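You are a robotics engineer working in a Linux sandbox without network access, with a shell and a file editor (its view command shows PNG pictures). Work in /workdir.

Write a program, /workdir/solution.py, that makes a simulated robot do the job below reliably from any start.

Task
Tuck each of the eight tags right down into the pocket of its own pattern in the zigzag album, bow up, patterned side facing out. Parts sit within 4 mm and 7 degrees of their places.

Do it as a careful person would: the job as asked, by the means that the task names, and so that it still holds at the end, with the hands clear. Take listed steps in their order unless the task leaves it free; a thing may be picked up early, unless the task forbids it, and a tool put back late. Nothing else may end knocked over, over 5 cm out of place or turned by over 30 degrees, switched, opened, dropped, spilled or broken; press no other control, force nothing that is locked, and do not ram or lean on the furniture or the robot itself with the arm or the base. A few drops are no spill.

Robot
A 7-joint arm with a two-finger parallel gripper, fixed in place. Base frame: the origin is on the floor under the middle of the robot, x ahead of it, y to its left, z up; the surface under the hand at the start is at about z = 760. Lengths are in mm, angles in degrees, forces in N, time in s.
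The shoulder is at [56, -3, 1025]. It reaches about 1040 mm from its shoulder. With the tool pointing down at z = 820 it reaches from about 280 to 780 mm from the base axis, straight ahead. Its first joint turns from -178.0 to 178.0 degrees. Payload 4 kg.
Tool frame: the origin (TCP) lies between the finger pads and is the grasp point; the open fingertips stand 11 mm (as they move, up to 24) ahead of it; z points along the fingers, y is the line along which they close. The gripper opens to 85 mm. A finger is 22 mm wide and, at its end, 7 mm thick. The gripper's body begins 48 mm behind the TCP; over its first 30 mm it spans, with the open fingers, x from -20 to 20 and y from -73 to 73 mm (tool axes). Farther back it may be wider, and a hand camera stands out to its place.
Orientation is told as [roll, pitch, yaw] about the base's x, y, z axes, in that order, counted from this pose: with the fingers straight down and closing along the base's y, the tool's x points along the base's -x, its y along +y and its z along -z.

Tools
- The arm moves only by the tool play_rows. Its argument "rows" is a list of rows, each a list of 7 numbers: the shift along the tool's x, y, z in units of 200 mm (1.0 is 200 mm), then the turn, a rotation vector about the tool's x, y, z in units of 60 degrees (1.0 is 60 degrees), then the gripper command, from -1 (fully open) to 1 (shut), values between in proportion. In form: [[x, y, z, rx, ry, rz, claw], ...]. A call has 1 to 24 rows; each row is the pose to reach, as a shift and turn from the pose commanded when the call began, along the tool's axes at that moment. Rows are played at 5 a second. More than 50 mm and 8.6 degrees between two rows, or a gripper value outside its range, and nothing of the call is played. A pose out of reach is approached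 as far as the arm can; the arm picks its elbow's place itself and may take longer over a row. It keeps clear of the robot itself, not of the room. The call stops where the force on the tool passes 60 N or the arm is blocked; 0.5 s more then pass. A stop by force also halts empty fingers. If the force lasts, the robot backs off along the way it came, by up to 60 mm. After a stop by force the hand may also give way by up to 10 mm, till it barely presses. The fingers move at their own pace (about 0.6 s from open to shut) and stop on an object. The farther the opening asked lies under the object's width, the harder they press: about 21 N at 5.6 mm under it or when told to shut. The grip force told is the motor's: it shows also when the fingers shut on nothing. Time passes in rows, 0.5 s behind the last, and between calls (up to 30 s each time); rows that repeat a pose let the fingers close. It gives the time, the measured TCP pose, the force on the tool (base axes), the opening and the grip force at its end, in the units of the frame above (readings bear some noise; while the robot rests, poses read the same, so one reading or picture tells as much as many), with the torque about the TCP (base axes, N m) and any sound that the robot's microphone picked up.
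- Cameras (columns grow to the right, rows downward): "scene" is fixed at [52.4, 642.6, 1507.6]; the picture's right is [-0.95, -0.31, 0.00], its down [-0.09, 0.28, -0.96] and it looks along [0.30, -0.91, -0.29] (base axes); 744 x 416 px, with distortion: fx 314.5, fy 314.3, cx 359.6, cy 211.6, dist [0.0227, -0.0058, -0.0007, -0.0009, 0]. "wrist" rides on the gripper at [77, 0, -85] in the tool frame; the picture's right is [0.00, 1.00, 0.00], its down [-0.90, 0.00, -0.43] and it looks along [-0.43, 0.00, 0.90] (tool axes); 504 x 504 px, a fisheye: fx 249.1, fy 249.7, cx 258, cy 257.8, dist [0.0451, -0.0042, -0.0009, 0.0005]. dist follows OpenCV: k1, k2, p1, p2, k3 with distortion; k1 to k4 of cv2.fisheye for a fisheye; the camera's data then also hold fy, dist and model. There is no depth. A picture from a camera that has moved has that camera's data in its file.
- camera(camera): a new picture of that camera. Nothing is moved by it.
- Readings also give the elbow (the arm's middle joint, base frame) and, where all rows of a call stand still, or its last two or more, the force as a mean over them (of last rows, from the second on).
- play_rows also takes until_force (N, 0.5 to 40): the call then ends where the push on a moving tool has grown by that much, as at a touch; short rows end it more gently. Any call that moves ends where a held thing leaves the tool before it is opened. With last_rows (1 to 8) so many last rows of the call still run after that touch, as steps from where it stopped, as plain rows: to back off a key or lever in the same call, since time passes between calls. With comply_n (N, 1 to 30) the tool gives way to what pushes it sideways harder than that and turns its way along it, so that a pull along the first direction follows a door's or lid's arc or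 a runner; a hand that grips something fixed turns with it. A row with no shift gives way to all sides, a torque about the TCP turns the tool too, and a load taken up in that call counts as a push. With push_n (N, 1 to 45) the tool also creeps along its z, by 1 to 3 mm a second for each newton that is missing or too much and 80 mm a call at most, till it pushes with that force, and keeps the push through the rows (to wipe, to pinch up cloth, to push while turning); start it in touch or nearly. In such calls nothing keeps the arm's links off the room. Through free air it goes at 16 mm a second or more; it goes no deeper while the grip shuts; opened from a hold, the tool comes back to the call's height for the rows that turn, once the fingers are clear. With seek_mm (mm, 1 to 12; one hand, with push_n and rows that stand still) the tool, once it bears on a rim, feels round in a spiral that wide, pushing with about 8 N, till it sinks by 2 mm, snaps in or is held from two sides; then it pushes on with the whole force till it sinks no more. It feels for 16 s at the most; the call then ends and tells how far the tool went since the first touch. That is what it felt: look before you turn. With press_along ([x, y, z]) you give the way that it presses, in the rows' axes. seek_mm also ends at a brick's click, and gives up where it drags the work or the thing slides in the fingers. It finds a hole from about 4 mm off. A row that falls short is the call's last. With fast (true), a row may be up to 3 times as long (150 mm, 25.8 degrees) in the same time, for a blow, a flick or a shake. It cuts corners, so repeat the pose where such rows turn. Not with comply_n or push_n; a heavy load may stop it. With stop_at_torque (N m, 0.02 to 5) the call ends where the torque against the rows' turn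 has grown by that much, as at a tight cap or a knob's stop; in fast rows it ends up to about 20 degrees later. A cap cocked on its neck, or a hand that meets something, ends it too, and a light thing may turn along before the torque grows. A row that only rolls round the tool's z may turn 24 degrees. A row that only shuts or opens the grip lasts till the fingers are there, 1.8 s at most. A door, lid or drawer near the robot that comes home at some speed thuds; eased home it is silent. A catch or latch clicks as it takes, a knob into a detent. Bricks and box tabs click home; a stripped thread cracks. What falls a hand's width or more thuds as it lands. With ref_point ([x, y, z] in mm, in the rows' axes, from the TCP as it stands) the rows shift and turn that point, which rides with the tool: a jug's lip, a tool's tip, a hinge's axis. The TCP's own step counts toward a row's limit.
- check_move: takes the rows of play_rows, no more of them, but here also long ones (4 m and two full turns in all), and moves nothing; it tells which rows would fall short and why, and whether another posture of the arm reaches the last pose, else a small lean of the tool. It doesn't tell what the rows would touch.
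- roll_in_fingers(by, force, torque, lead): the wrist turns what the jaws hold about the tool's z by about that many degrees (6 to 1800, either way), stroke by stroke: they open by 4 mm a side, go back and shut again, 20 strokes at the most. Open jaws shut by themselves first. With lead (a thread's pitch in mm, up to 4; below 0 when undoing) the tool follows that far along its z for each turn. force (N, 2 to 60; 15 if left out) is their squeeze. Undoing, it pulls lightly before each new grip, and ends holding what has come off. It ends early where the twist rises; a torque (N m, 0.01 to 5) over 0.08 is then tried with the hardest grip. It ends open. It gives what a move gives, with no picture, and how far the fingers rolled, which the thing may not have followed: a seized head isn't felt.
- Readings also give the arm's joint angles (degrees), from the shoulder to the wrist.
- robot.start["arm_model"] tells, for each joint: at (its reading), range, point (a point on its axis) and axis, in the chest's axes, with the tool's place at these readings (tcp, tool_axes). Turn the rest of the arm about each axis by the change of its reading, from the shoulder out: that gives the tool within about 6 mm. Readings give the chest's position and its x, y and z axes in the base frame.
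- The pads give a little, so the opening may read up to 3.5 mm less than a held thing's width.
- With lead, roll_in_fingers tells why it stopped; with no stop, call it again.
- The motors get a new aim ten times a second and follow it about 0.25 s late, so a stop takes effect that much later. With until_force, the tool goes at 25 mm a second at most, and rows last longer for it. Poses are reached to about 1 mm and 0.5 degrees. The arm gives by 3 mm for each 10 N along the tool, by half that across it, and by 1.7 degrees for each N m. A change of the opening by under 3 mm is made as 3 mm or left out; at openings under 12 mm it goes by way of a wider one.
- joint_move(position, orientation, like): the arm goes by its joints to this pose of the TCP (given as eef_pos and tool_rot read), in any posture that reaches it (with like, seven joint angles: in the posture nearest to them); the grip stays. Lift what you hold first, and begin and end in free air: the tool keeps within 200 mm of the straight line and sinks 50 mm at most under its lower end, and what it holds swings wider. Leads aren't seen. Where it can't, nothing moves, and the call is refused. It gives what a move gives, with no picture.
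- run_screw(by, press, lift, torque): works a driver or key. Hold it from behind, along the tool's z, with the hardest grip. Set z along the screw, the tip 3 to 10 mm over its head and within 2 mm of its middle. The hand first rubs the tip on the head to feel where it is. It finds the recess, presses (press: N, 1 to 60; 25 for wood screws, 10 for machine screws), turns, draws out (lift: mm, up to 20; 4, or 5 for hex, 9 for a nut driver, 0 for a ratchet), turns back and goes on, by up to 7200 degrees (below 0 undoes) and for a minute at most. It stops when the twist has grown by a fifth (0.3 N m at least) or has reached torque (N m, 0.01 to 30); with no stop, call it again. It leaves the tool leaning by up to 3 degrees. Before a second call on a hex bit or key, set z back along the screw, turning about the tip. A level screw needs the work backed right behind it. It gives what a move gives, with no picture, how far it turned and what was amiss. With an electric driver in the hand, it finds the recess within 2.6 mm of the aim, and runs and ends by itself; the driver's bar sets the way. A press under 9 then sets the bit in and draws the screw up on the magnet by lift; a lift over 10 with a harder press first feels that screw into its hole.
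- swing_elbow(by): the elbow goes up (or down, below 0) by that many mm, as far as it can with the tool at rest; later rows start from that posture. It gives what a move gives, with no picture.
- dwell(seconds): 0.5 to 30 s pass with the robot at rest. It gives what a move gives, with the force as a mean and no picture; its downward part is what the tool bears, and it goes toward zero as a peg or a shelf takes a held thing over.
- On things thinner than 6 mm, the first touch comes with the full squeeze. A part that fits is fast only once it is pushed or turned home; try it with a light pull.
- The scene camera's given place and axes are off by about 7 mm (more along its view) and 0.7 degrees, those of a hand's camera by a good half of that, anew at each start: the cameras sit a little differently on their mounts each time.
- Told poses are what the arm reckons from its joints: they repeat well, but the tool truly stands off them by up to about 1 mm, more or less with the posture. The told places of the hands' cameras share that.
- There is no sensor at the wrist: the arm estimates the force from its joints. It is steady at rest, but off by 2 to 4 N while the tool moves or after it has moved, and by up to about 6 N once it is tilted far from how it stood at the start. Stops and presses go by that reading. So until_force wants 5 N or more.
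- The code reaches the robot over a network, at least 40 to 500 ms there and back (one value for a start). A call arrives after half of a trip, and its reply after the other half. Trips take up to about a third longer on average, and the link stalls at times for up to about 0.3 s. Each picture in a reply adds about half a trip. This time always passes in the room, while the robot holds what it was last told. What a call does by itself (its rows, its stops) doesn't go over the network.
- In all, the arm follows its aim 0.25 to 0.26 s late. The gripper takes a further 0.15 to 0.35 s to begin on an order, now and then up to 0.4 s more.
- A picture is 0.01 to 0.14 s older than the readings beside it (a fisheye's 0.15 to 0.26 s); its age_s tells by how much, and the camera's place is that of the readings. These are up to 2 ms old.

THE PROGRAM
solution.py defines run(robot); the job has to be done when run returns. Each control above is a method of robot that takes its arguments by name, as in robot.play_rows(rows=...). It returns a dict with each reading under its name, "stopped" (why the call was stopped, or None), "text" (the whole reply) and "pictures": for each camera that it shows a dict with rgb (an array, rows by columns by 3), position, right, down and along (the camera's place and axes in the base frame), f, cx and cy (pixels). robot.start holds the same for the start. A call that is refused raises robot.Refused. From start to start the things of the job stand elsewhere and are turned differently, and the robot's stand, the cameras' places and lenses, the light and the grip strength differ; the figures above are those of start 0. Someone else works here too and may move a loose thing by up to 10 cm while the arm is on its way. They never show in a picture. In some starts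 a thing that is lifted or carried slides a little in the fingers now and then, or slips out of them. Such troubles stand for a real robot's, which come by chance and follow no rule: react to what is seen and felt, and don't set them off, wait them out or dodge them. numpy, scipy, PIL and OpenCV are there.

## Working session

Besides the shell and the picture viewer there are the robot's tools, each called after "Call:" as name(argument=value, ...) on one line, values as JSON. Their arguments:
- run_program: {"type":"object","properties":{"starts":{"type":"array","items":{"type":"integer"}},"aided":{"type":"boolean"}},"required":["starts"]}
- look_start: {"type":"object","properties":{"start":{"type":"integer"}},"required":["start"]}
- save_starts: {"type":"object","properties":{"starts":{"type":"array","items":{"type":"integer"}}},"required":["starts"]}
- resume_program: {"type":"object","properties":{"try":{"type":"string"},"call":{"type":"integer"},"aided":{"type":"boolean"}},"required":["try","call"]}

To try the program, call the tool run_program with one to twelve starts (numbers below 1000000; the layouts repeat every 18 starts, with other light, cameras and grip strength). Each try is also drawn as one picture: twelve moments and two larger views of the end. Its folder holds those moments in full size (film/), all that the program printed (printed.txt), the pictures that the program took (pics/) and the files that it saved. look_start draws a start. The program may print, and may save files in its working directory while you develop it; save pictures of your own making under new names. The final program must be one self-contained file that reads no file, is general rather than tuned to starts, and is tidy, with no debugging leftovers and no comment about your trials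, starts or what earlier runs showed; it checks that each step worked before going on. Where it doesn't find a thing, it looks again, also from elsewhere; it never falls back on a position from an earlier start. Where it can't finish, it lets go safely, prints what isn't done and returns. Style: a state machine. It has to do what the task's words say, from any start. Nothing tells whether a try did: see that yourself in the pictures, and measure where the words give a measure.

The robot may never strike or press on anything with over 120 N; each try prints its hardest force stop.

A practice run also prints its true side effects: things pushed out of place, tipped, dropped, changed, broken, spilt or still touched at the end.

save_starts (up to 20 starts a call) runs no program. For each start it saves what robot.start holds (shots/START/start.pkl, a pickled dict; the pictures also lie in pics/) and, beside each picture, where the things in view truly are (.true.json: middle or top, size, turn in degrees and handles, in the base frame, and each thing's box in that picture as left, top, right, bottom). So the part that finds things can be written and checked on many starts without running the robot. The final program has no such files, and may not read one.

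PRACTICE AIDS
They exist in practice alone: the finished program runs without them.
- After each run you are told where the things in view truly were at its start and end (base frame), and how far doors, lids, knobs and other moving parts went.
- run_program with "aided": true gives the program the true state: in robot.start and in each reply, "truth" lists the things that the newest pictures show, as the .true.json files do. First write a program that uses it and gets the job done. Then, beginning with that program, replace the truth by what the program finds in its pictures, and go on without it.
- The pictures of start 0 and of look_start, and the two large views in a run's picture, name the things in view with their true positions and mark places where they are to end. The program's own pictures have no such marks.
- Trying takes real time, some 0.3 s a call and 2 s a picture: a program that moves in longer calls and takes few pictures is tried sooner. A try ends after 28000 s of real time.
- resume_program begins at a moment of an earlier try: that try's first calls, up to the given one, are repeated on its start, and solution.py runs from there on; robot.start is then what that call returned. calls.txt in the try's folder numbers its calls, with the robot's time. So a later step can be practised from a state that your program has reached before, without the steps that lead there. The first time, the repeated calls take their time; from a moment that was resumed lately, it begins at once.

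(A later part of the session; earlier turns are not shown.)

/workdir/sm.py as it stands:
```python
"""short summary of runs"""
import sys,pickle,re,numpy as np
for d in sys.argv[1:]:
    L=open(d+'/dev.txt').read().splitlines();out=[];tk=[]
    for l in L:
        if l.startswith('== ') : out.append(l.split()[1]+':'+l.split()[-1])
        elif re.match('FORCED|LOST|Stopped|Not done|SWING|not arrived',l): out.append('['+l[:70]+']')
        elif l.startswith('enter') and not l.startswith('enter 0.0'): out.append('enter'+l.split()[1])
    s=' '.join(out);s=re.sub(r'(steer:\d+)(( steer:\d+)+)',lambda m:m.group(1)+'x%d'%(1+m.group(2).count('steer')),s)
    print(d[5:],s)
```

```bash
cd /workdir && ls && ls runs | tail -20 && python3 sm.py runs/019_start* && wc -l src/*.py
```

```text
crop.py
ed.py
ex
explore_lib.py
geo.py
lg.py
mk.sh
mont.py
pics
pv.py
replay.py
runs
shots
sm.py
solution.py
src
src_v1
src_v2
start0
t1.py
t10.py
t11.py
t12.py
t13.py
t14.py
t15.py
t16.py
t17.py
t18.py
t19.py
t2.py
t20.py
t21.py
t22.py
t23.py
t24.py
t3.py
t4.py
t5.py
t6.py
t7.py
t8.py
t9.py
tab.py
tr.py
v
x11.npy
011_start107
011_start4
012_start12
012_start13
012_start14
012_start15
012_start16
012_start17
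013_start13
014_start13
015_start13
016_start13
017_start14
018_start12
019_start0
019_start1
019_start2
019_start3
019_start5
019_start6
019_start0 read_tags:20 [FORCED DROP carry 1 11] miss_tag:39 [LOST thud] check_pocket:41 read_tags:43 find_strays:52 find_strays:202 clear_lane:219 steer:232 topple:236 find_strays:241 clear_lane:258 steer:258x15 pinch:421 inspect:441 finish:454
019_start1 read_tags:20 [FORCED DROP lift 2 7] miss_tag:75 [LOST None] check_pocket:77 read_tags:79 find_strays:88 find_strays:200 clear_lane:217 steer:231x5 pinch:279 inspect:298 finish:310
019_start2 read_tags:20 [FORCED DROP lift 2 7] miss_tag:113 [LOST None] check_pocket:115 read_tags:117 find_strays:126 enter2.5 enter-2.5 find_strays:206 clear_lane:223 steer:238 topple:242 find_strays:247 clear_lane:264 steer:264 topple:269 find_strays:274 clear_lane:291 steer:291x9 pinch:387 inspect:407 find_strays:423 find_strays:450 find_strays:463 [Stopped: a fallen tag was not found on the table] finish:479 [Not done: 1 of the 8 pockets have no tag.]
019_start3 read_tags:20 [FORCED DROP carry 0 10] miss_tag:39 [LOST thud] check_pocket:41 read_tags:43 find_strays:52 take_standing:69 topple:69 [Stopped: a fallen tag leans where the hand can't get at it] finish:69 [Not done: 8 of the 8 pockets have no tag.]
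019_start5 read_tags:20 [FORCED DROP carry 5 9] miss_tag:77 [LOST None] check_pocket:79 read_tags:81 find_strays:90 enter2.5 enter-2.5 find_strays:208 clear_lane:225 steer:239 topple:243 find_strays:248 clear_lane:265 steer:265 topple:270 find_strays:275 clear_lane:292 steer:292x10 pinch:396 inspect:415 finish:428
019_start6 read_tags:20 [FORCED DROP carry 1 19] miss_tag:172 [LOST thud] check_pocket:174 read_tags:176 find_strays:185 clear_lane:202 steer:215x11 pinch:330 inspect:352 finish:365
  206 src/a_base.py
   23 src/b2_pattern.py
   19 src/b3_held.py
  195 src/b4_table.py
  163 src/b_vision.py
  150 src/c_arm.py
  269 src/d2_stray.py
   30 src/d3_end.py
  436 src/d_job.py
   21 src/x_collect.py
   31 src/x_slip.py
   71 src/z_dev.py
 1614 total
```

```bash
cd /workdir && cat src/a_base.py src/b_vision.py src/b2_pattern.py src/b3_held.py
```

```text
"""Tuck eight tags from a slotted batten into the pockets of their patterns in a zigzag album.

The album, the batten and the tags are found by fitting their outlines to pictures of the wrist
camera, whose mount is calibrated on the album. Lengths are in mm, angles in degrees.
"""
from collections import Counter
from dataclasses import dataclass, replace

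import cv2
import numpy as np
from scipy.ndimage import gaussian_filter, gaussian_filter1d, map_coordinates, median_filter
from scipy.optimize import least_squares, linear_sum_assignment
from scipy.spatial.transform import Rotation

# The things. Heights count from the table top.
TABLE_Z = 760.0
PANEL_WIDTH, PANEL_FOLD, PANEL_THICK, PANEL_TOP = 112.0, 18.0, 2.5, 104.0
PANEL_PITCH = PANEL_WIDTH * np.cos(np.radians(PANEL_FOLD))
BASE_LENGTH, BASE_WIDTH, BASE_TOP, BASE_OUT = 440.0, 85.0, 20.0, 3.5
POCKET_OFFSET, POCKET_FRONT, POCKET_MOUTH, POCKET_FLOOR = 27.0, 4.8, 80.0, 28.0
POCKET_MIDDLE = 2.5  # from the middle plane of the panel to that of the slit
BATTEN_LENGTH, BATTEN_WIDTH, BATTEN_TOP = 430.0, 50.0, 26.0
SLOT_PITCH, SLOT_FLOOR = 52.0, 6.0
TAG_WIDTH, TAG_HEIGHT, TAG_THICK, TAG_CHAMFER, BOW_HEIGHT = 42.0, 106.0, 1.6, 9.0, 7.0
COUNT = 8

# The hand, in the tool frame.
CAMERA_AT = np.array([77.0, 0.0, -85.0])
CAMERA_TILT = 25.5
FINGER_TIP = 24.0
PAD_SHADE = 9.6  # how far from their middle the slit between the pads lies in shade
FULL_OPENING = 85.0
GRIP_DEPTH = 24.0  # how far the fingertips come down over the top of a tag

X, Y, UP = np.eye(3)
TOOL_DOWN = np.diag([-1.0, 1.0, -1.0])
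BRIGHT, WOOD, PAPER = 0, 1, 2
KRAFT = np.array([1.0, 0.88, 0.78])  # the colour of a tag's cut edge


# ---------------------------------------------------------------- geometry

def turn(axis, degrees):
    return Rotation.from_rotvec(np.radians(degrees) * np.asarray(axis, float)).as_matrix()


def grid(xs, ys, zs):
    return np.stack(np.meshgrid(xs, ys, zs, indexing="ij"), -1).reshape(-1, 3).astype(float)


def angle_between(axes, other):
    return float(np.degrees(Rotation.from_matrix(axes.T @ other).magnitude()))


def bearing(vector):
    return float(np.degrees(np.arctan2(vector[1], vector[0])))


@dataclass(frozen=True)
class Frame:
    """An upright frame: x along a thing, y out of its front, z up."""
    origin: np.ndarray
    yaw: float

    @property
    def axes(self):
        return turn(UP, self.yaw)

    def at(self, along=0.0, out=0.0, up=0.0):
        return self.origin + self.axes @ np.array([along, out, up])

    def child(self, along=0.0, out=0.0, up=0.0, yaw=0.0):
        return Frame(self.at(along, out, up), self.yaw + yaw)

    def local(self, point):
        return (point - self.origin) @ self.axes


@dataclass(frozen=True)
class Pose:
    """A tool pose. The hand leans in the plane of its pads and rolls across it."""
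    pos: np.ndarray
    heading: float
    lean: float = 0.0
    roll: float = 0.0

    @property
    def axes(self):
        return turn(UP, self.heading) @ TOOL_DOWN @ turn(X, self.roll) @ turn(Y, self.lean)

    @staticmethod
    def of(pos, axes, near_heading):
        heading, roll, lean = Rotation.from_matrix(axes @ TOOL_DOWN).as_euler("ZXY", degrees=True)
        return Pose(pos, near_heading + (heading - near_heading + 180.0) % 360.0 - 180.0, lean, -roll)

    def shifted(self, by):
        return replace(self, pos=self.pos + by)

    def towards(self, other, share):
        mix = lambda a, b: a + (b - a) * share
        return Pose(mix(self.pos, other.pos), mix(self.heading, other.heading),
                    mix(self.lean, other.lean), mix(self.roll, other.roll))


def pose_with(tool_point, at, heading, lean=0.0, roll=0.0):
    """The pose that brings a point of the tool to a place, the heading within the wrist's turn."""
    heading = bearing(at) + (heading - bearing(at)) % 360.0
    pose = Pose(np.asarray(at, float), heading, lean, roll)
    return pose.shifted(-pose.axes @ tool_point)


def fingertip(opening):
    """How far ahead of the tool's origin the fingertips stand."""
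    return FINGER_TIP - 13.0 * (opening / FULL_OPENING) ** 2.6


def hand_points(opening):
    """Points that fill the fingers, the gripper, the cameras and the wrist, in the tool frame."""
    gap, tip = opening / 2, fingertip(opening)
    knuckle = 64 + 0.1 * opening
    blocks = [(-11, 11, gap, gap + 7, tip - 22, tip), (-11, 11, gap, gap + 12, tip - 37, tip - 22),
              (-18, 18, gap, min(gap + 38, knuckle), -48, tip - 37), (-20, 20, 0, knuckle, -90, -48),
              (-53, 53, 0, 50, -340, -78), (55, 98, 0, 18, -120, -76), (55, 92, 0, 47, -185, -130)]
    span = lambda low, high: np.linspace(low, high, int((high - low) / 7) + 2)
    half = np.concatenate([grid(span(*b[:2]), span(*b[2:4]), span(*b[4:])) for b in blocks])
    return np.concatenate([half, half * (1, -1, 1)])


def panel_frame(album, panel):
    return album.child((panel - 1.5) * PANEL_PITCH, yaw=PANEL_FOLD * (-1) ** panel)


def pocket_frame(album, pocket):
    return panel_frame(album, pocket // 2).child(POCKET_OFFSET * (1 if pocket % 2 else -1))


def slot_frame(batten, slot):
    return batten.child((slot - (COUNT - 1) / 2) * SLOT_PITCH)


@dataclass
class Edges:
    """Points on a thing's edges, with the normals of the two faces that meet there."""
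    points: np.ndarray
    side: np.ndarray
    face: np.ndarray
    channel: np.ndarray

    @staticmethod
    def line(start, end, count, side, face, channel=BRIGHT):
        tile = lambda v: np.tile(np.asarray(v, float), (count, 1))
        return Edges(np.linspace(start, end, count), tile(side), tile(face), np.full(count, channel))

    @staticmethod
    def join(parts):
        return Edges(*(np.concatenate([getattr(part, name) for part in parts])
                       for name in ("points", "side", "face", "channel")))

    def placed(self, origin, axes):
        return Edges(origin + self.points @ axes.T, self.side @ axes.T, self.face @ axes.T,
                     self.channel)


def album_edges():
    """The top edges of the four panels."""
    half = PANEL_WIDTH / 2 - 7
    panel = Edges.join([Edges.line((-half, s * PANEL_THICK / 2, PANEL_TOP),
                                   (half, s * PANEL_THICK / 2, PANEL_TOP), 16, s * Y, UP)
                        for s in (1, -1)])
    frames = [panel_frame(Frame(np.zeros(3), 0.0), i) for i in range(COUNT // 2)]
    return Edges.join([panel.placed(frame.origin, frame.axes) for frame in frames])


def batten_edges():
    """The top and bottom edges of the batten."""
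    a, b = BATTEN_LENGTH / 2, BATTEN_WIDTH / 2
    parts = []
    for s in (1, -1):
        for z, face in ((BATTEN_TOP, UP), (0.0, -UP)):
            parts.append(Edges.line((8 - a, s * b, z), (a - 8, s * b, z), 30, s * Y, face, WOOD))
            parts.append(Edges.line((s * a, 6 - b, z), (s * a, b - 6, z), 5, s * X, face, WOOD))
    return Edges.join(parts)


def tag_edges(lowest, channel=BRIGHT):
    """The outline of a tag from the height `lowest` up, counted from the middle of its foot."""
    w, h, c = TAG_WIDTH / 2, TAG_HEIGHT, TAG_CHAMFER
    parts = []
    for f in (1, -1):
        y = f * TAG_THICK / 2
        for s in (1, -1):
            slant = (s * X + UP) / np.sqrt(2)
            parts += [((s * w, y, max(lowest, 5)), (s * w, y, h - c - 3), 10, s * X, f * Y),
                      ((s * (w - 2), y, h - c + 2), (s * (w - c + 2), y, h - 2), 4, slant, f * Y),
                      ((s * 5, y, h), (s * (w - c - 2), y, h), 2, UP, f * Y)]
            if lowest == 0:
                parts.append(((s * 5, y, 0), (s * (w - 4), y, 0), 4, -UP, f * Y))
    return Edges.join([Edges.line(*part, channel) for part in parts])


ALBUM_EDGES = album_edges()
BATTEN_EDGES = batten_edges()
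STANDING_TAG_EDGES = tag_edges(BATTEN_TOP - SLOT_FLOOR + 12)
TUCKED_TAG_EDGES = tag_edges(PANEL_TOP - POCKET_FLOOR + 8)
LOOSE_TAG_EDGES = tag_edges(0, PAPER).placed(-0.7 * UP, np.diag([1.025, 1.0, 1.025]))  # as blur widens it


# ---------------------------------------------------------------- seeing

class View:
    """A picture of the wrist camera. `mount` is the camera's shift and turn from its told place."""

    def __init__(self, picture, opening):
        self.lens = {key: picture[key] for key in ("f", "fy", "cx", "cy", "dist")}
        self.told_at = np.asarray(picture["position"], float)
        told = np.array([picture["right"], picture["down"], picture["along"]], float).T
        self.told_axes = Rotation.from_matrix(told).as_matrix()
        self.tool_axes = self.told_axes @ (turn(Y, -CAMERA_TILT) @ turn(UP, 90)).T
        self.tool_at = self.told_at - self.tool_axes @ CAMERA_AT
        self.opening = opening
        self.rgb = np.asarray(picture["rgb"], np.float32)
        red, green, blue = np.moveaxis(self.rgb, 2, 0)
        self.ground = max(float(np.median(green[60:280, 80:420])), 10.0)
        self.channels = (gaussian_filter(55.0 / self.ground * (red + 2 * green + 2 * blue) / 5, 0.5),
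                         gaussian_filter(60 * np.log(red + 4) - 45 * np.log(green + 4), 0.9) * 4,
                         cv2.morphologyEx(60 * np.log(gaussian_filter(blue, 0.6) + 4), cv2.MORPH_CLOSE,
                                          cv2.getStructuringElement(cv2.MORPH_ELLIPSE, (9, 9))))

    def eye(self, mount):
        return self.told_at + self.told_axes @ mount[:3]

    def project(self, points, mount):
        axes = self.told_axes @ turn(mount[3:], 1.0)
        ray = (points - self.eye(mount)) @ axes
        radius = np.hypot(ray[..., 0], ray[..., 1]) + 1e-9
        angle = np.arctan2(radius, ray[..., 2])
        scale = angle * np.polyval([*self.lens["dist"][3::-1], 1.0], angle ** 2) / radius
        return np.stack([self.lens["cx"] + self.lens["f"] * scale * ray[..., 0],
                         self.lens["cy"] + self.lens["fy"] * scale * ray[..., 1]], -1)

    def shows(self, points, mount):
        """Which points lie within the picture and are not behind the gripper."""
        pixels = self.project(points, mount)
        size = np.array(self.rgb.shape[1::-1])
        inside = ((pixels > 6) & (pixels < size - 7)).all(-1)
        inside &= np.linalg.norm(pixels - size / 2, axis=-1) < 0.53 * size[0]
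        eye = (self.eye(mount) - self.tool_at) @ self.tool_axes
        ray = (points - self.tool_at) @ self.tool_axes - eye
        crossing = eye + ray * ((eye[0] - 12.0) / np.maximum(-ray[..., :1], 1e-6))
        behind_fingers = ((crossing[..., 2] < FINGER_TIP + 8)
                          & (np.abs(crossing[..., 1]) < self.opening / 2 + 22))
        return inside & ~behind_fingers & (crossing[..., 2] > 0)

    def sample(self, image, points, mount):
        pixels = self.project(points, mount).astype(np.float32)
        return cv2.remap(image, pixels[..., 0], pixels[..., 1], cv2.INTER_LINEAR,
                         borderMode=cv2.BORDER_REPLICATE)

    def trace(self, edges, mount, reach):
        """Look across each visible silhouette point for the step from the thing to its ground.

        Returns which points were tried, where the steps are, their normals and their heights.
        """
        to_eye = self.eye(mount) - edges.points
        outline = (to_eye * edges.side).sum(1) * (to_eye * edges.face).sum(1) < 0
        tried = np.flatnonzero(outline & self.shows(edges.points, mount))
        points, side, face = edges.points[tried], edges.side[tried], edges.face[tried]
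        pixels = self.project(points, mount)
        along = self.project(points + np.cross(side, face), mount) - pixels
        normal = along[:, ::-1] * (-1, 1) / (np.linalg.norm(along, axis=1, keepdims=True) + 1e-9)
        outward = self.project(points + side + face, mount) - pixels
        normal *= np.sign((outward * normal).sum(1, keepdims=True))
        offsets = np.arange(-reach - 1.5, reach + 1.51, 0.25)
        path = pixels[:, None] + offsets[:, None] * normal[:, None]
        profile = np.zeros(path.shape[:2])
        for channel, image in enumerate(self.channels):
            rows = edges.channel[tried] == channel
            for slide in (-1.0, 0.0, 1.0):
                line = path[rows] + slide * (normal[rows, ::-1] * (-1, 1))[:, None]
                profile[rows] += map_coordinates(image, [line[..., 1], line[..., 0]], order=1,
                                                 mode="nearest") / 3
        step = -4 * gaussian_filter1d(profile, 2.4, axis=1, order=1, mode="nearest")
        best = step[:, 6:-6].argmax(1) + 6
        before, peak, after = (step[np.arange(len(best)), best + k] for k in (-1, 0, 1))
        refine = np.clip(0.5 * (before - after) / (before - 2 * peak + after - 1e-9), -1, 1)
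        found = pixels + (offsets[best] + 0.25 * refine)[:, None] * normal
        return tried, found, normal, np.where((peak >= before) & (peak >= after), peak, 0.0)


@dataclass
class Fit:
    values: np.ndarray
    tried: np.ndarray  # per view and edge point: it should be seen
    met: np.ndarray    # per view and edge point: it is seen there

    def support(self, views=slice(None), points=slice(None), fewest=8):
        tried, met = self.tried[views][..., points], self.met[views][..., points]
        return met.sum() / max(tried.sum(), fewest)


def fit_edges(views, model, spread, reaches):
    """Fit the values of `model(values) -> (edges, mount)`, expected within `spread` of zero."""
    spread = np.asarray(spread, float)
    values = np.zeros(len(spread))
    least_step = np.array([6.0, 3.0, 4.0])
    for reach in reaches:
        edges, mount = model(values)
        tried = np.zeros((len(views), len(edges.points)), bool)
        traces = []
        for k, view in enumerate(views):
            index, found, normal, step = view.trace(edges, mount, reach)
            tried[k, index] = True
            clear = step > least_step[edges.channel[index]]
            traces.append((index[clear], found[clear], normal[clear]))

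        def misses(trial):
            moved, camera = model(trial)
            return [((view.project(moved.points[index], camera) - found) * normal).sum(1)
                    for view, (index, found, normal) in zip(views, traces)]

        scale = max(0.4, reach / 5)

        def residuals(trial):
            miss = np.concatenate(misses(trial)) / scale
            return np.concatenate([np.sign(miss) * np.sqrt(np.log1p(miss ** 2)), trial / spread])

        values = least_squares(residuals, values, x_scale=spread, max_nfev=12).x
    met = np.zeros_like(tried)
    for k, miss in enumerate(misses(values)):
        met[k, traces[k][0][np.abs(miss) < 0.6 * reaches[-1]]] = True
    return Fit(values, tried, met)


def search_table(views, mount, edges, table_z, yaws):
    """The place on the table, within the arm's surroundings, where the edges match best."""
    cell, margin = 3.0, 80
    xs, ys = np.arange(-90.0, 1200.0, cell), np.arange(-840.0, 840.0, cell)
    plan = np.stack(np.meshgrid(xs, ys), -1)
    upright = np.flatnonzero((np.abs(edges.side[:, 2]) < 0.1) & (edges.face.sum(1) > 0))[::2]
    layers = {}
    for i in upright:
        height = 15.0 * round(edges.points[i, 2] / 15.0) if edges.face[i, 2] == 0 else edges.points[i, 2]
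        direction = round(bearing(edges.side[i]))
        layers.setdefault((height, edges.channel[i]), {}).setdefault(direction, []).append(edges.points[i])
    slopes = {}
    for height, channel in layers:
        points = np.dstack([plan, np.full(plan.shape[:2], table_z + height)])
        total = np.zeros((2, *plan.shape[:2]), np.float32)
        for view in views:
            image = gaussian_filter(view.sample(view.channels[channel], points, mount), 1.2)
            slope = np.array(np.gradient(image)[::-1])
            total += view.shows(points, mount) * slope / np.sqrt((slope ** 2).sum(0) + 4.0 ** 2)
        slopes[height, channel] = total
    rows, columns = len(ys) - 2 * margin, len(xs) - 2 * margin
    best = (-np.inf, None)
    for yaw in yaws:
        axes = turn(UP, yaw)
        score = np.zeros((rows, columns), np.float32)
        for key, groups in layers.items():
            for direction, points in groups.items():
                c, s = np.cos(np.radians(yaw + direction)), np.sin(np.radians(yaw + direction))
                falling = -np.float32(c) * slopes[key][0] - np.float32(s) * slopes[key][1]
                for i, j in np.rint((np.array(points) @ axes.T)[:, :2] / cell).astype(int) + margin:
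                    score += falling[j:j + rows, i:i + columns]
        j, i = np.unravel_index(score.argmax(), score.shape)
        if score[j, i] > best[0]:
            best = (score[j, i], Frame(np.array([xs[i + margin], ys[j + margin], table_z]), yaw))
    return best[1]


class Swatch:
    """A patch of paper seen square on, at a pixel to the millimetre."""

    def __init__(self, view, mount, origin, axes, half_width, heights):
        across, up = np.meshgrid(np.arange(-half_width, half_width + 0.1), np.arange(*heights))
        points = origin + across[..., None] * axes[:, 0] + up[..., None] * axes[:, 2]
        self.seen = view.shows(points, mount).mean()
        colour = gaussian_filter(np.log(view.sample(view.rgb, points, mount) + 4), (0.8, 0.8, 0))
        colour -= gaussian_filter(colour, (12, 12, 0))
        self.shade = colour.mean(2)
        self.contrast = float(self.shade.std())
        ink = colour[self.shade < np.quantile(self.shade, 0.3)].mean(0)
        paper = colour[self.shade > np.quantile(self.shade, 0.85)].mean(0)
        self.hue = (ink - paper) / (np.linalg.norm(ink - paper) + 1e-6)

    def unlikeness(self, other):
        """0 for the same print, towards 1 for another, whatever the light."""
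        rows, columns = (np.array(self.shade.shape) - 28) // 2
        middle = self.shade[rows:rows + 28, columns:columns + 28]
        print_match = cv2.matchTemplate(other.shade, middle, cv2.TM_CCOEFF_NORMED).max()
        return 1.0 - float(print_match) + float(np.linalg.norm(self.hue - other.hue))



def slide_in_fingers(view, mount, hold):
    """How far a held tag has slid down from `hold`; None if that isn't seen.

    The tag's pale edge ends where its outline passes into the shade between the pads.
    """
    depths, sideways = np.arange(40.0, -14.0, -0.25), np.arange(-2.5, 2.51, 0.25)
    line = PAD_SHADE * X + depths[:, None] * UP
    points = view.tool_at + (line + sideways[:, None, None] * Y) @ view.tool_axes.T
    colour = gaussian_filter1d(view.sample(view.rgb, points, mount), 1.5, axis=0)
    pale = np.log((colour / KRAFT).min(2) / view.ground + 0.05)
    ridge = pale[4:-4] - 0.5 * (pale[:-8] + pale[8:])
    edge = ridge[:, (depths > 8) & (depths < 28)].mean(1).argmax()
    step = -gaussian_filter1d(pale[edge + 4] + ridge[edge], 3.5, order=1, mode="nearest")
    across, up = (line - hold.foot) @ hold.tag_axes[0], (hold.foot - line) @ hold.tag_axes[1]
    slides = TAG_HEIGHT - up + np.minimum(0.0, TAG_WIDTH / 2 - TAG_CHAMFER - across)
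    step[(slides < -5) | (depths > FINGER_TIP - 1)] = 0.0
    return float(slides[step.argmax()]) if step.max() > 0.03 else None
```

```bash
cd /workdir && cat src/b4_table.py src/c_arm.py
```

```text
# ---------------------------------------------------------------- tags that have fallen

@dataclass(frozen=True)
class Box:
    frame: Frame
    length: float
    width: float
    top: float

    def surface(self):
        """Points all over the box."""
        spans = ((-self.length / 2, self.length / 2, 9), (-self.width / 2, self.width / 2, 2), (0, self.top, 4))
        return self.frame.origin + grid(*(np.linspace(*span) for span in spans)) @ self.frame.axes.T


@dataclass(frozen=True)
class Stray:
    """A loose tag: the middle of its foot and its axes (across, out of its upper face, to the bow)."""
    foot: np.ndarray
    axes: np.ndarray
    support: float = 0.0
    pocket: int = -1
    shows_print: bool = True

    def at(self, across=0.0, up=TAG_HEIGHT / 2):
        return self.foot + across * self.axes[:, 0] + up * self.axes[:, 2]

    @property
    def slope(self):
        return float(np.degrees(np.arccos(np.clip(self.axes[2, 1], -1, 1))))

    @property
    def corners(self):
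        return np.array([self.at(s * TAG_WIDTH / 2, up) for up in (0, TAG_HEIGHT) for s in (-1, 1)])

    @property
    def frame(self):
        """The upright frame at its foot whose front the print would face, were it stood up."""
        return Frame(self.foot, bearing(self.axes[:, 0]) + (0.0 if self.shows_print else 180.0))

    @property
    def box(self):
        spans = np.ptp(self.frame.local(self.corners), axis=0)
        return Box(Frame(np.array([*self.at()[:2], TABLE_Z]), self.frame.yaw), spans[0], spans[1],
                   self.corners[:, 2].max() - TABLE_Z)

    def reversed(self):
        return replace(self, foot=self.at(up=TAG_HEIGHT), axes=self.axes * (-1, 1, -1))


class Table:
    """The heights of what stands on the table. `rim` is its front edge, y pointing off it.

    Tags are looked for up to `depth` from the rim.
    """

    HALF = 900

    def __init__(self, rim, depth, low, tall):
        self.rim, self.depth, self.tall = rim, depth, tall
        self.heights = np.zeros((2 * self.HALF, 2 * self.HALF), np.float32)
        self.heights[self.HALF:] = -TABLE_Z
        for box in sorted(low + tall, key=lambda box: box.top):
            cv2.fillConvexPoly(self.heights, cv2.convexHull(self.cells(box.surface())), float(box.top))
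        self.padded = cv2.dilate(self.heights, cv2.getStructuringElement(cv2.MORPH_ELLIPSE, (7, 7)))

    def cells(self, points):
        cells = np.rint(self.rim.local(points)[..., :2]).astype(np.int32) + self.HALF
        return np.clip(cells, 0, 2 * self.HALF - 1)

    def height(self, points, padded=False):
        column, row = np.moveaxis(self.cells(points), -1, 0)
        return self.rim.origin[2] + (self.padded if padded else self.heights)[row, column]

    def clears(self, poses, opening):
        """Whether the hand passes through the poses without touching anything."""
        hand = hand_points(opening)
        passed = [a.towards(b, share) for a, b in zip(poses, poses[1:]) for share in np.linspace(0, 1, 8)]
        clouds = (pose.pos + hand @ pose.axes.T for pose in passed or poses)
        return all((cloud[:, 2] > self.height(cloud, padded=True) + 2.0).all() for cloud in clouds)

    def paper(self, view, mount):
        """Per pixel: 1 on loose paper, -1 on table and wood, 0 on the album and off the table."""
        paper = view.channels[PAPER]
        ground = cv2.resize(median_filter(paper[::8, ::8], 17), paper.shape[::-1])
        evidence = np.clip((paper - ground - 20) / 12, -1, 1)
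        known = np.zeros(paper.shape, np.uint8)
        for box in self.tall:
            cv2.fillConvexPoly(known, cv2.convexHull(np.rint(view.project(box.surface(), mount)).astype(np.int32)), 1)
        beyond = self.rim.origin + grid(np.arange(-500, 500, 1.5), np.arange(0, 200, 1.5), [0]) @ self.rim.axes.T
        column, row = np.clip(np.rint(view.project(beyond, mount)), 0, len(paper) - 1).astype(int).T
        known[row, column] = 1
        return evidence * (cv2.dilate(known, np.ones((7, 7), np.uint8)) == 0)

    def resting_places(self, near, radius):
        """All ways in which a tag can rest with one edge down: their middles and their axes."""
        steps = np.arange(-radius, radius, 7.0)
        spots = near + grid(steps, steps, [0]) @ self.rim.axes.T
        spots[:, 2] = self.height(spots)
        _, out, up = self.rim.local(spots).T
        spots = spots[(np.abs(up) < BATTEN_TOP + 1) & (out > -self.depth)]
        middles, axes = [], []
        for width, length in ((TAG_WIDTH, TAG_HEIGHT), (TAG_HEIGHT, TAG_WIDTH)):
            behind = np.arange(0.0, length, 4.0)
            for yaw in np.arange(0.0, 360.0, 9.0):
                along, front, _ = turn(UP, self.rim.yaw + yaw).T
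                under = np.max([self.height(spots[:, None] + side * along - behind[:, None] * front)
                                for side in (-0.45 * width, 0.0, 0.45 * width)], 0) - spots[:, 2:]
                slope = np.minimum(np.arctan2(under.clip(0), behind), np.arccos(behind / length)).max(1)
                cos, sin = (f(slope[under[:, 0] < 1])[:, None] for f in (np.cos, np.sin))
                upward, face = sin * UP - cos * front, cos * UP + sin * front
                across = np.broadcast_to(along, face.shape)
                middles.append(spots[under[:, 0] < 1] + upward * length / 2 + face * TAG_THICK / 2)
                axes.append(np.stack([across, face, upward] if length > width else [-upward, face, across], -1))
        return np.concatenate(middles), np.concatenate(axes)

    def search(self, views, mount, near, radius, count):
        """The resting places that cover the most paper in the views, each at another spot."""
        middles, axes = self.resting_places(near, radius)
        maps = [self.paper(view, mount) for view in views]

        def cover(middles, axes, spots):
            points = middles[:, None] + np.einsum("nij,kj->nki", axes, spots)
            total = np.zeros(len(middles))
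            for view, evidence in zip(views, maps):
                to_eye = view.eye(mount) - middles
                facing = np.abs((to_eye * axes[:, :, 1]).sum(1)) / np.linalg.norm(to_eye, axis=1)
                total += facing * (view.sample(evidence, points, mount) * view.shows(points, mount)).mean(1)
            return total / len(views)

        rough = np.concatenate([cover(middles[i:i + 30000], axes[i:i + 30000], grid([0], [0], [-36, 0, 36]))
                                for i in range(0, len(middles), 30000)])
        likely = np.argsort(-rough)[:12000]
        middles, axes = middles[likely], axes[likely]
        found = []
        for _ in range(count):
            score = cover(middles, axes, grid(np.linspace(-18, 18, 4), [0], np.linspace(-49, 49, 9)))
            best = score.argmax()
            print('search', round(score[best], 3))  # DEV
            if score[best] < 0.01:
                break
            found.append(Stray(middles[best] - axes[best][:, 2] * TAG_HEIGHT / 2, axes[best]))
            for view, evidence in zip(views, maps):
                outline = cv2.convexHull(np.rint(view.project(found[-1].corners, mount)).astype(np.int32))
                cv2.fillConvexPoly(evidence, outline, 0.0)
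                cv2.polylines(evidence, [outline], True, 0.0, 11)
        return found


def fit_stray(views, mount, guess, table_z):
    """Fit a loose tag's outline, with its bow at either end."""
    corners = guess.corners
    flat = guess.slope < 3
    pivot = guess.at() if flat else corners[np.argsort(corners[:, 2])[:2]].mean(0)

    def moved(stray, values):
        twist = turn(values[3:], 1.0)
        return Stray(pivot + values[:3] + twist @ (stray.foot - pivot), twist @ stray.axes)

    def fitted(stray):
        def model(values):
            tag = moved(stray, values)
            return LOOSE_TAG_EDGES.placed(tag.foot, tag.axes), mount

        fit = fit_edges(views, model, (8, 8, 5 if flat else 1.5, 5, 5, 8), (10, 7, 5, 3, 2.5))
        print('  stray fit', round(fit.support(), 2), np.round(fit.values, 1))  # DEV
        return replace(moved(stray, fit.values), support=fit.support())

    stray = max(map(fitted, (guess, guess.reversed())), key=lambda stray: stray.support)
    if stray.slope > 5 or stray.at()[2] > table_z + 6:
        return stray
    return replace(stray, foot=np.array([*stray.foot[:2], table_z + TAG_THICK / 2]),
                   axes=turn(UP, stray.frame.yaw) @ turn(X, 90))


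def find_rim(views, mount, album, batten):
    """The table's front edge: the strongest straight step that all views see at the same place."""
    alongs, outs = np.arange(-320.0, 321.0, 8.0), np.arange(100.0, 460.0)
    best = (0.0, None)
    for slant in np.arange(-15.0, 15.1, 0.75):
        frame = album.child(yaw=slant)
        points = frame.origin + grid(alongs, outs, [0]).reshape(len(alongs), -1, 3) @ frame.axes.T
        steps = []
        for view in views:
            seen = view.shows(points, mount) & (batten.local(points)[..., 1] > BATTEN_WIDTH / 2 + 8)
            slope = gaussian_filter1d(np.log(view.sample(view.rgb, points, mount) + 4), 2.0, axis=1, order=1)
            step = (np.linalg.norm(slope, axis=2).clip(0, 0.12) * seen).sum(0) / np.maximum(seen.sum(0), 25)
            steps.append(step)
        agreed = np.min(steps, 0)
        if agreed.max() > best[0]:
            best = (agreed.max(), frame.child(out=outs[agreed.argmax()]))
    print('rim', round(best[0], 3), album.local(best[1].origin), best[1].yaw - album.yaw)  # DEV
    return best[1] if best[0] > 0.035 else None


# ---------------------------------------------------------------- moving

class Arm:
    """Moves the tool through poses and keeps track of the pose that it is commanded to."""

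    def __init__(self, robot):
        self.robot = robot
        self.reading = robot.start
        self.offsets = []
        self.note_offset(View(robot.start["pictures"]["wrist"], FULL_OPENING))
        self.opening = FULL_OPENING
        self.aim(Pose.of(self.position, self.axes, 0.0))
        model = robot.start["arm_model"]
        shoulder, elbow, wrist = (np.array(model["point"][i]) for i in (1, 3, 5))
        self.upper_arm, self.forearm = np.linalg.norm(elbow - shoulder), np.linalg.norm(wrist - elbow)
        self.joint_ranges = np.array(model["range"])
        self.hand_length = np.linalg.norm(np.array(model["tcp"]) - wrist)
        self.shoulder = np.array(robot.start["chest position"]) + (*model["point"][0][:2], shoulder[2])

    def note_offset(self, view):
        self.offsets.append(np.array(self.reading["eef_pos"]) - view.tool_at)

    def aim(self, pose):
        self.pose, self.aim_at, self.aim_axes = pose, pose.pos, pose.axes

    @property
    def position(self):
        """The measured place of the tool, as the camera's data count it."""
        return np.array(self.reading["eef_pos"]) - np.mean(self.offsets, 0)

    @property
    def axes(self):
        return Rotation.from_euler("xyz", self.reading["tool_rot"], degrees=True).as_matrix() @ TOOL_DOWN

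    @property
    def width(self):
        return self.reading["gripper_width"]

    @property
    def holds_tag(self):
        return self.opening == 0.0 and 0.5 * TAG_THICK < self.width < 1.6 * TAG_THICK

    @property
    def at_joint_limit(self):
        return np.abs(self.joint_ranges.T - self.reading["joint angles"]).min() < 2.0

    def strain(self, pose):
        """How far the arm is stretched (1 when straight) and its wrist bent, with the elbow up."""
        reach = pose.pos - pose.axes[:, 2] * self.hand_length - self.shoulder
        distance, level = np.linalg.norm(reach), np.linalg.norm(reach[:2])
        cosine = (self.forearm ** 2 + distance ** 2 - self.upper_arm ** 2) / (2 * self.forearm * distance)
        slope = np.arctan2(reach[2], level) - np.arccos(np.clip(cosine, -1, 1))
        forearm = np.cos(slope) * reach * (1, 1, 0) / level + np.sin(slope) * UP
        return distance / (self.upper_arm + self.forearm), np.degrees(np.arccos(forearm @ pose.axes[:, 2]))

    def reaches(self, *poses):
        return all(0.38 < stretch < 0.98 and bend < 110 for stretch, bend in map(self.strain, poses))

    @staticmethod
    def turns_to(*poses):
        """Whether the headings keep off the end of the wrist's turn."""
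        return all(abs(pose.heading - bearing(pose.pos) - 180.0) < 168.0 for pose in poses)

    def within_reach(self, pose):
        """The pose, shifted level towards or away from the shoulder until the arm reaches it."""
        for _ in range(60):
            if self.reaches(pose):
                break
            outward = (pose.pos - self.shoulder) * (1, 1, 0)
            outward /= np.linalg.norm(outward)
            pose = pose.shifted(outward * (-5 if self.strain(pose)[0] > 0.5 else 5))
        return pose

    def detour(self, goal):
        """The poses by which a leaning hand stands up for a long turn."""
        leans = (self.pose.lean, self.pose.roll, goal.lean, goal.roll)
        if abs(goal.heading - self.pose.heading) < 45 or np.abs(leans).max() < 12:
            return []
        return [self.within_reach(replace(pose, lean=0.0, roll=0.0)) for pose in (self.pose, goal)]

    def travel(self, goal):
        return self.move(*self.detour(goal), goal)

    def move(self, *goals, step=45.0, opening=None, rest=1, touch=None):
        """Go straight through the goals, `step` mm to a row. Returns whether the tool got there."""
        if opening is not None:
            self.opening = opening
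        path, last = [], self.pose
        for goal, pace in zip(goals, np.broadcast_to(step, len(goals))):
            angle = np.linalg.norm([goal.heading - last.heading, goal.lean - last.lean, goal.roll - last.roll])
            count = int(np.ceil(max(np.linalg.norm(goal.pos - last.pos) / pace, angle / min(pace / 3 + 1, 15), 1)))
            path += [last.towards(goal, (i + 1) / count) for i in range(count)]
            last = goal
        path += [last] * rest
        options = {"until_force": touch} if touch else {"fast": True} if np.max(step) > 20 else {}
        return all(self.play(path[first:first + 24], options) for first in range(0, len(path), 24))

    def play(self, path, options):
        claw = 1.0 - 2.0 * self.opening / FULL_OPENING
        rows = []
        for pose in path:
            shift = (pose.pos - self.aim_at) @ self.aim_axes / 200.0
            twist = Rotation.from_matrix(self.aim_axes.T @ pose.axes).as_rotvec(degrees=True) / 60.0
            rows.append([float(value) for value in (*shift, *twist, claw)])
        self.reading = self.robot.play_rows(rows=rows, **options)
        miss = lambda pose: np.linalg.norm(pose.pos - self.position) + 3 * angle_between(pose.axes, self.axes)
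        arrived = miss(path[-1]) < 18
        if not self.reading["stopped"] and (arrived or np.linalg.norm(self.reading["contact_force"]) > 12):
            self.aim(path[-1])
            return arrived
        passed = [a.towards(b, share) for a, b in zip([self.pose, *path], path) for share in np.linspace(0, 1, 11)]
        nearest = min(passed, key=miss)
        if angle_between(nearest.axes, self.axes) > 3:
            nearest = Pose.of(self.position, self.axes, nearest.heading)
        self.aim(nearest if miss(nearest) < 6 else replace(nearest, pos=self.position))
        return False

    def swing(self, pose):
        """Go to the pose by the joints, in a posture with the elbow up. Returns whether it got there."""
        turned = Rotation.from_matrix(pose.axes @ TOOL_DOWN).as_euler("xyz", degrees=True)
        wrist = pose.pos - pose.axes[:, 2] * self.hand_length
        try:
            self.reading = self.robot.joint_move(position=(pose.pos + np.mean(self.offsets, 0)).tolist(),
                                                 orientation=turned.tolist(),
                                                 like=[bearing(wrist), 10.0, 0.0, 90.0, 0.0, 80.0, 0.0])
        except self.robot.Refused:
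            return False
        arrived = not self.reading["stopped"]
        self.aim(pose if arrived else Pose.of(self.position, self.axes, bearing(self.position) + 180.0))
        return arrived

    def look(self, free=True):
        """Take a picture; in free air it also corrects the reckoning of the commanded pose."""
        view = View(self.robot.camera(camera="wrist")["pictures"]["wrist"], self.width)
        self.note_offset(view)
        if free:
            self.aim_at = self.aim_at + 0.5 * (view.tool_at - self.aim_at)
            twist = Rotation.from_matrix(view.tool_axes @ self.aim_axes.T).as_rotvec(degrees=True)
            self.aim_axes = turn(twist, 0.5) @ self.aim_axes
        return view

    def look_from(self, eye, heading, lean=0.0):
        heading = bearing(eye) + np.clip((heading - bearing(eye)) % 360.0, 14.0, 346.0)
        pose = self.within_reach(pose_with(CAMERA_AT, eye, heading, lean))
        if not self.travel(pose) and self.at_joint_limit:
            print('SWING', self.reading['stopped'], self.reading['joint angles'])  # DEV
            self.swing(pose)
        return self.look()
```

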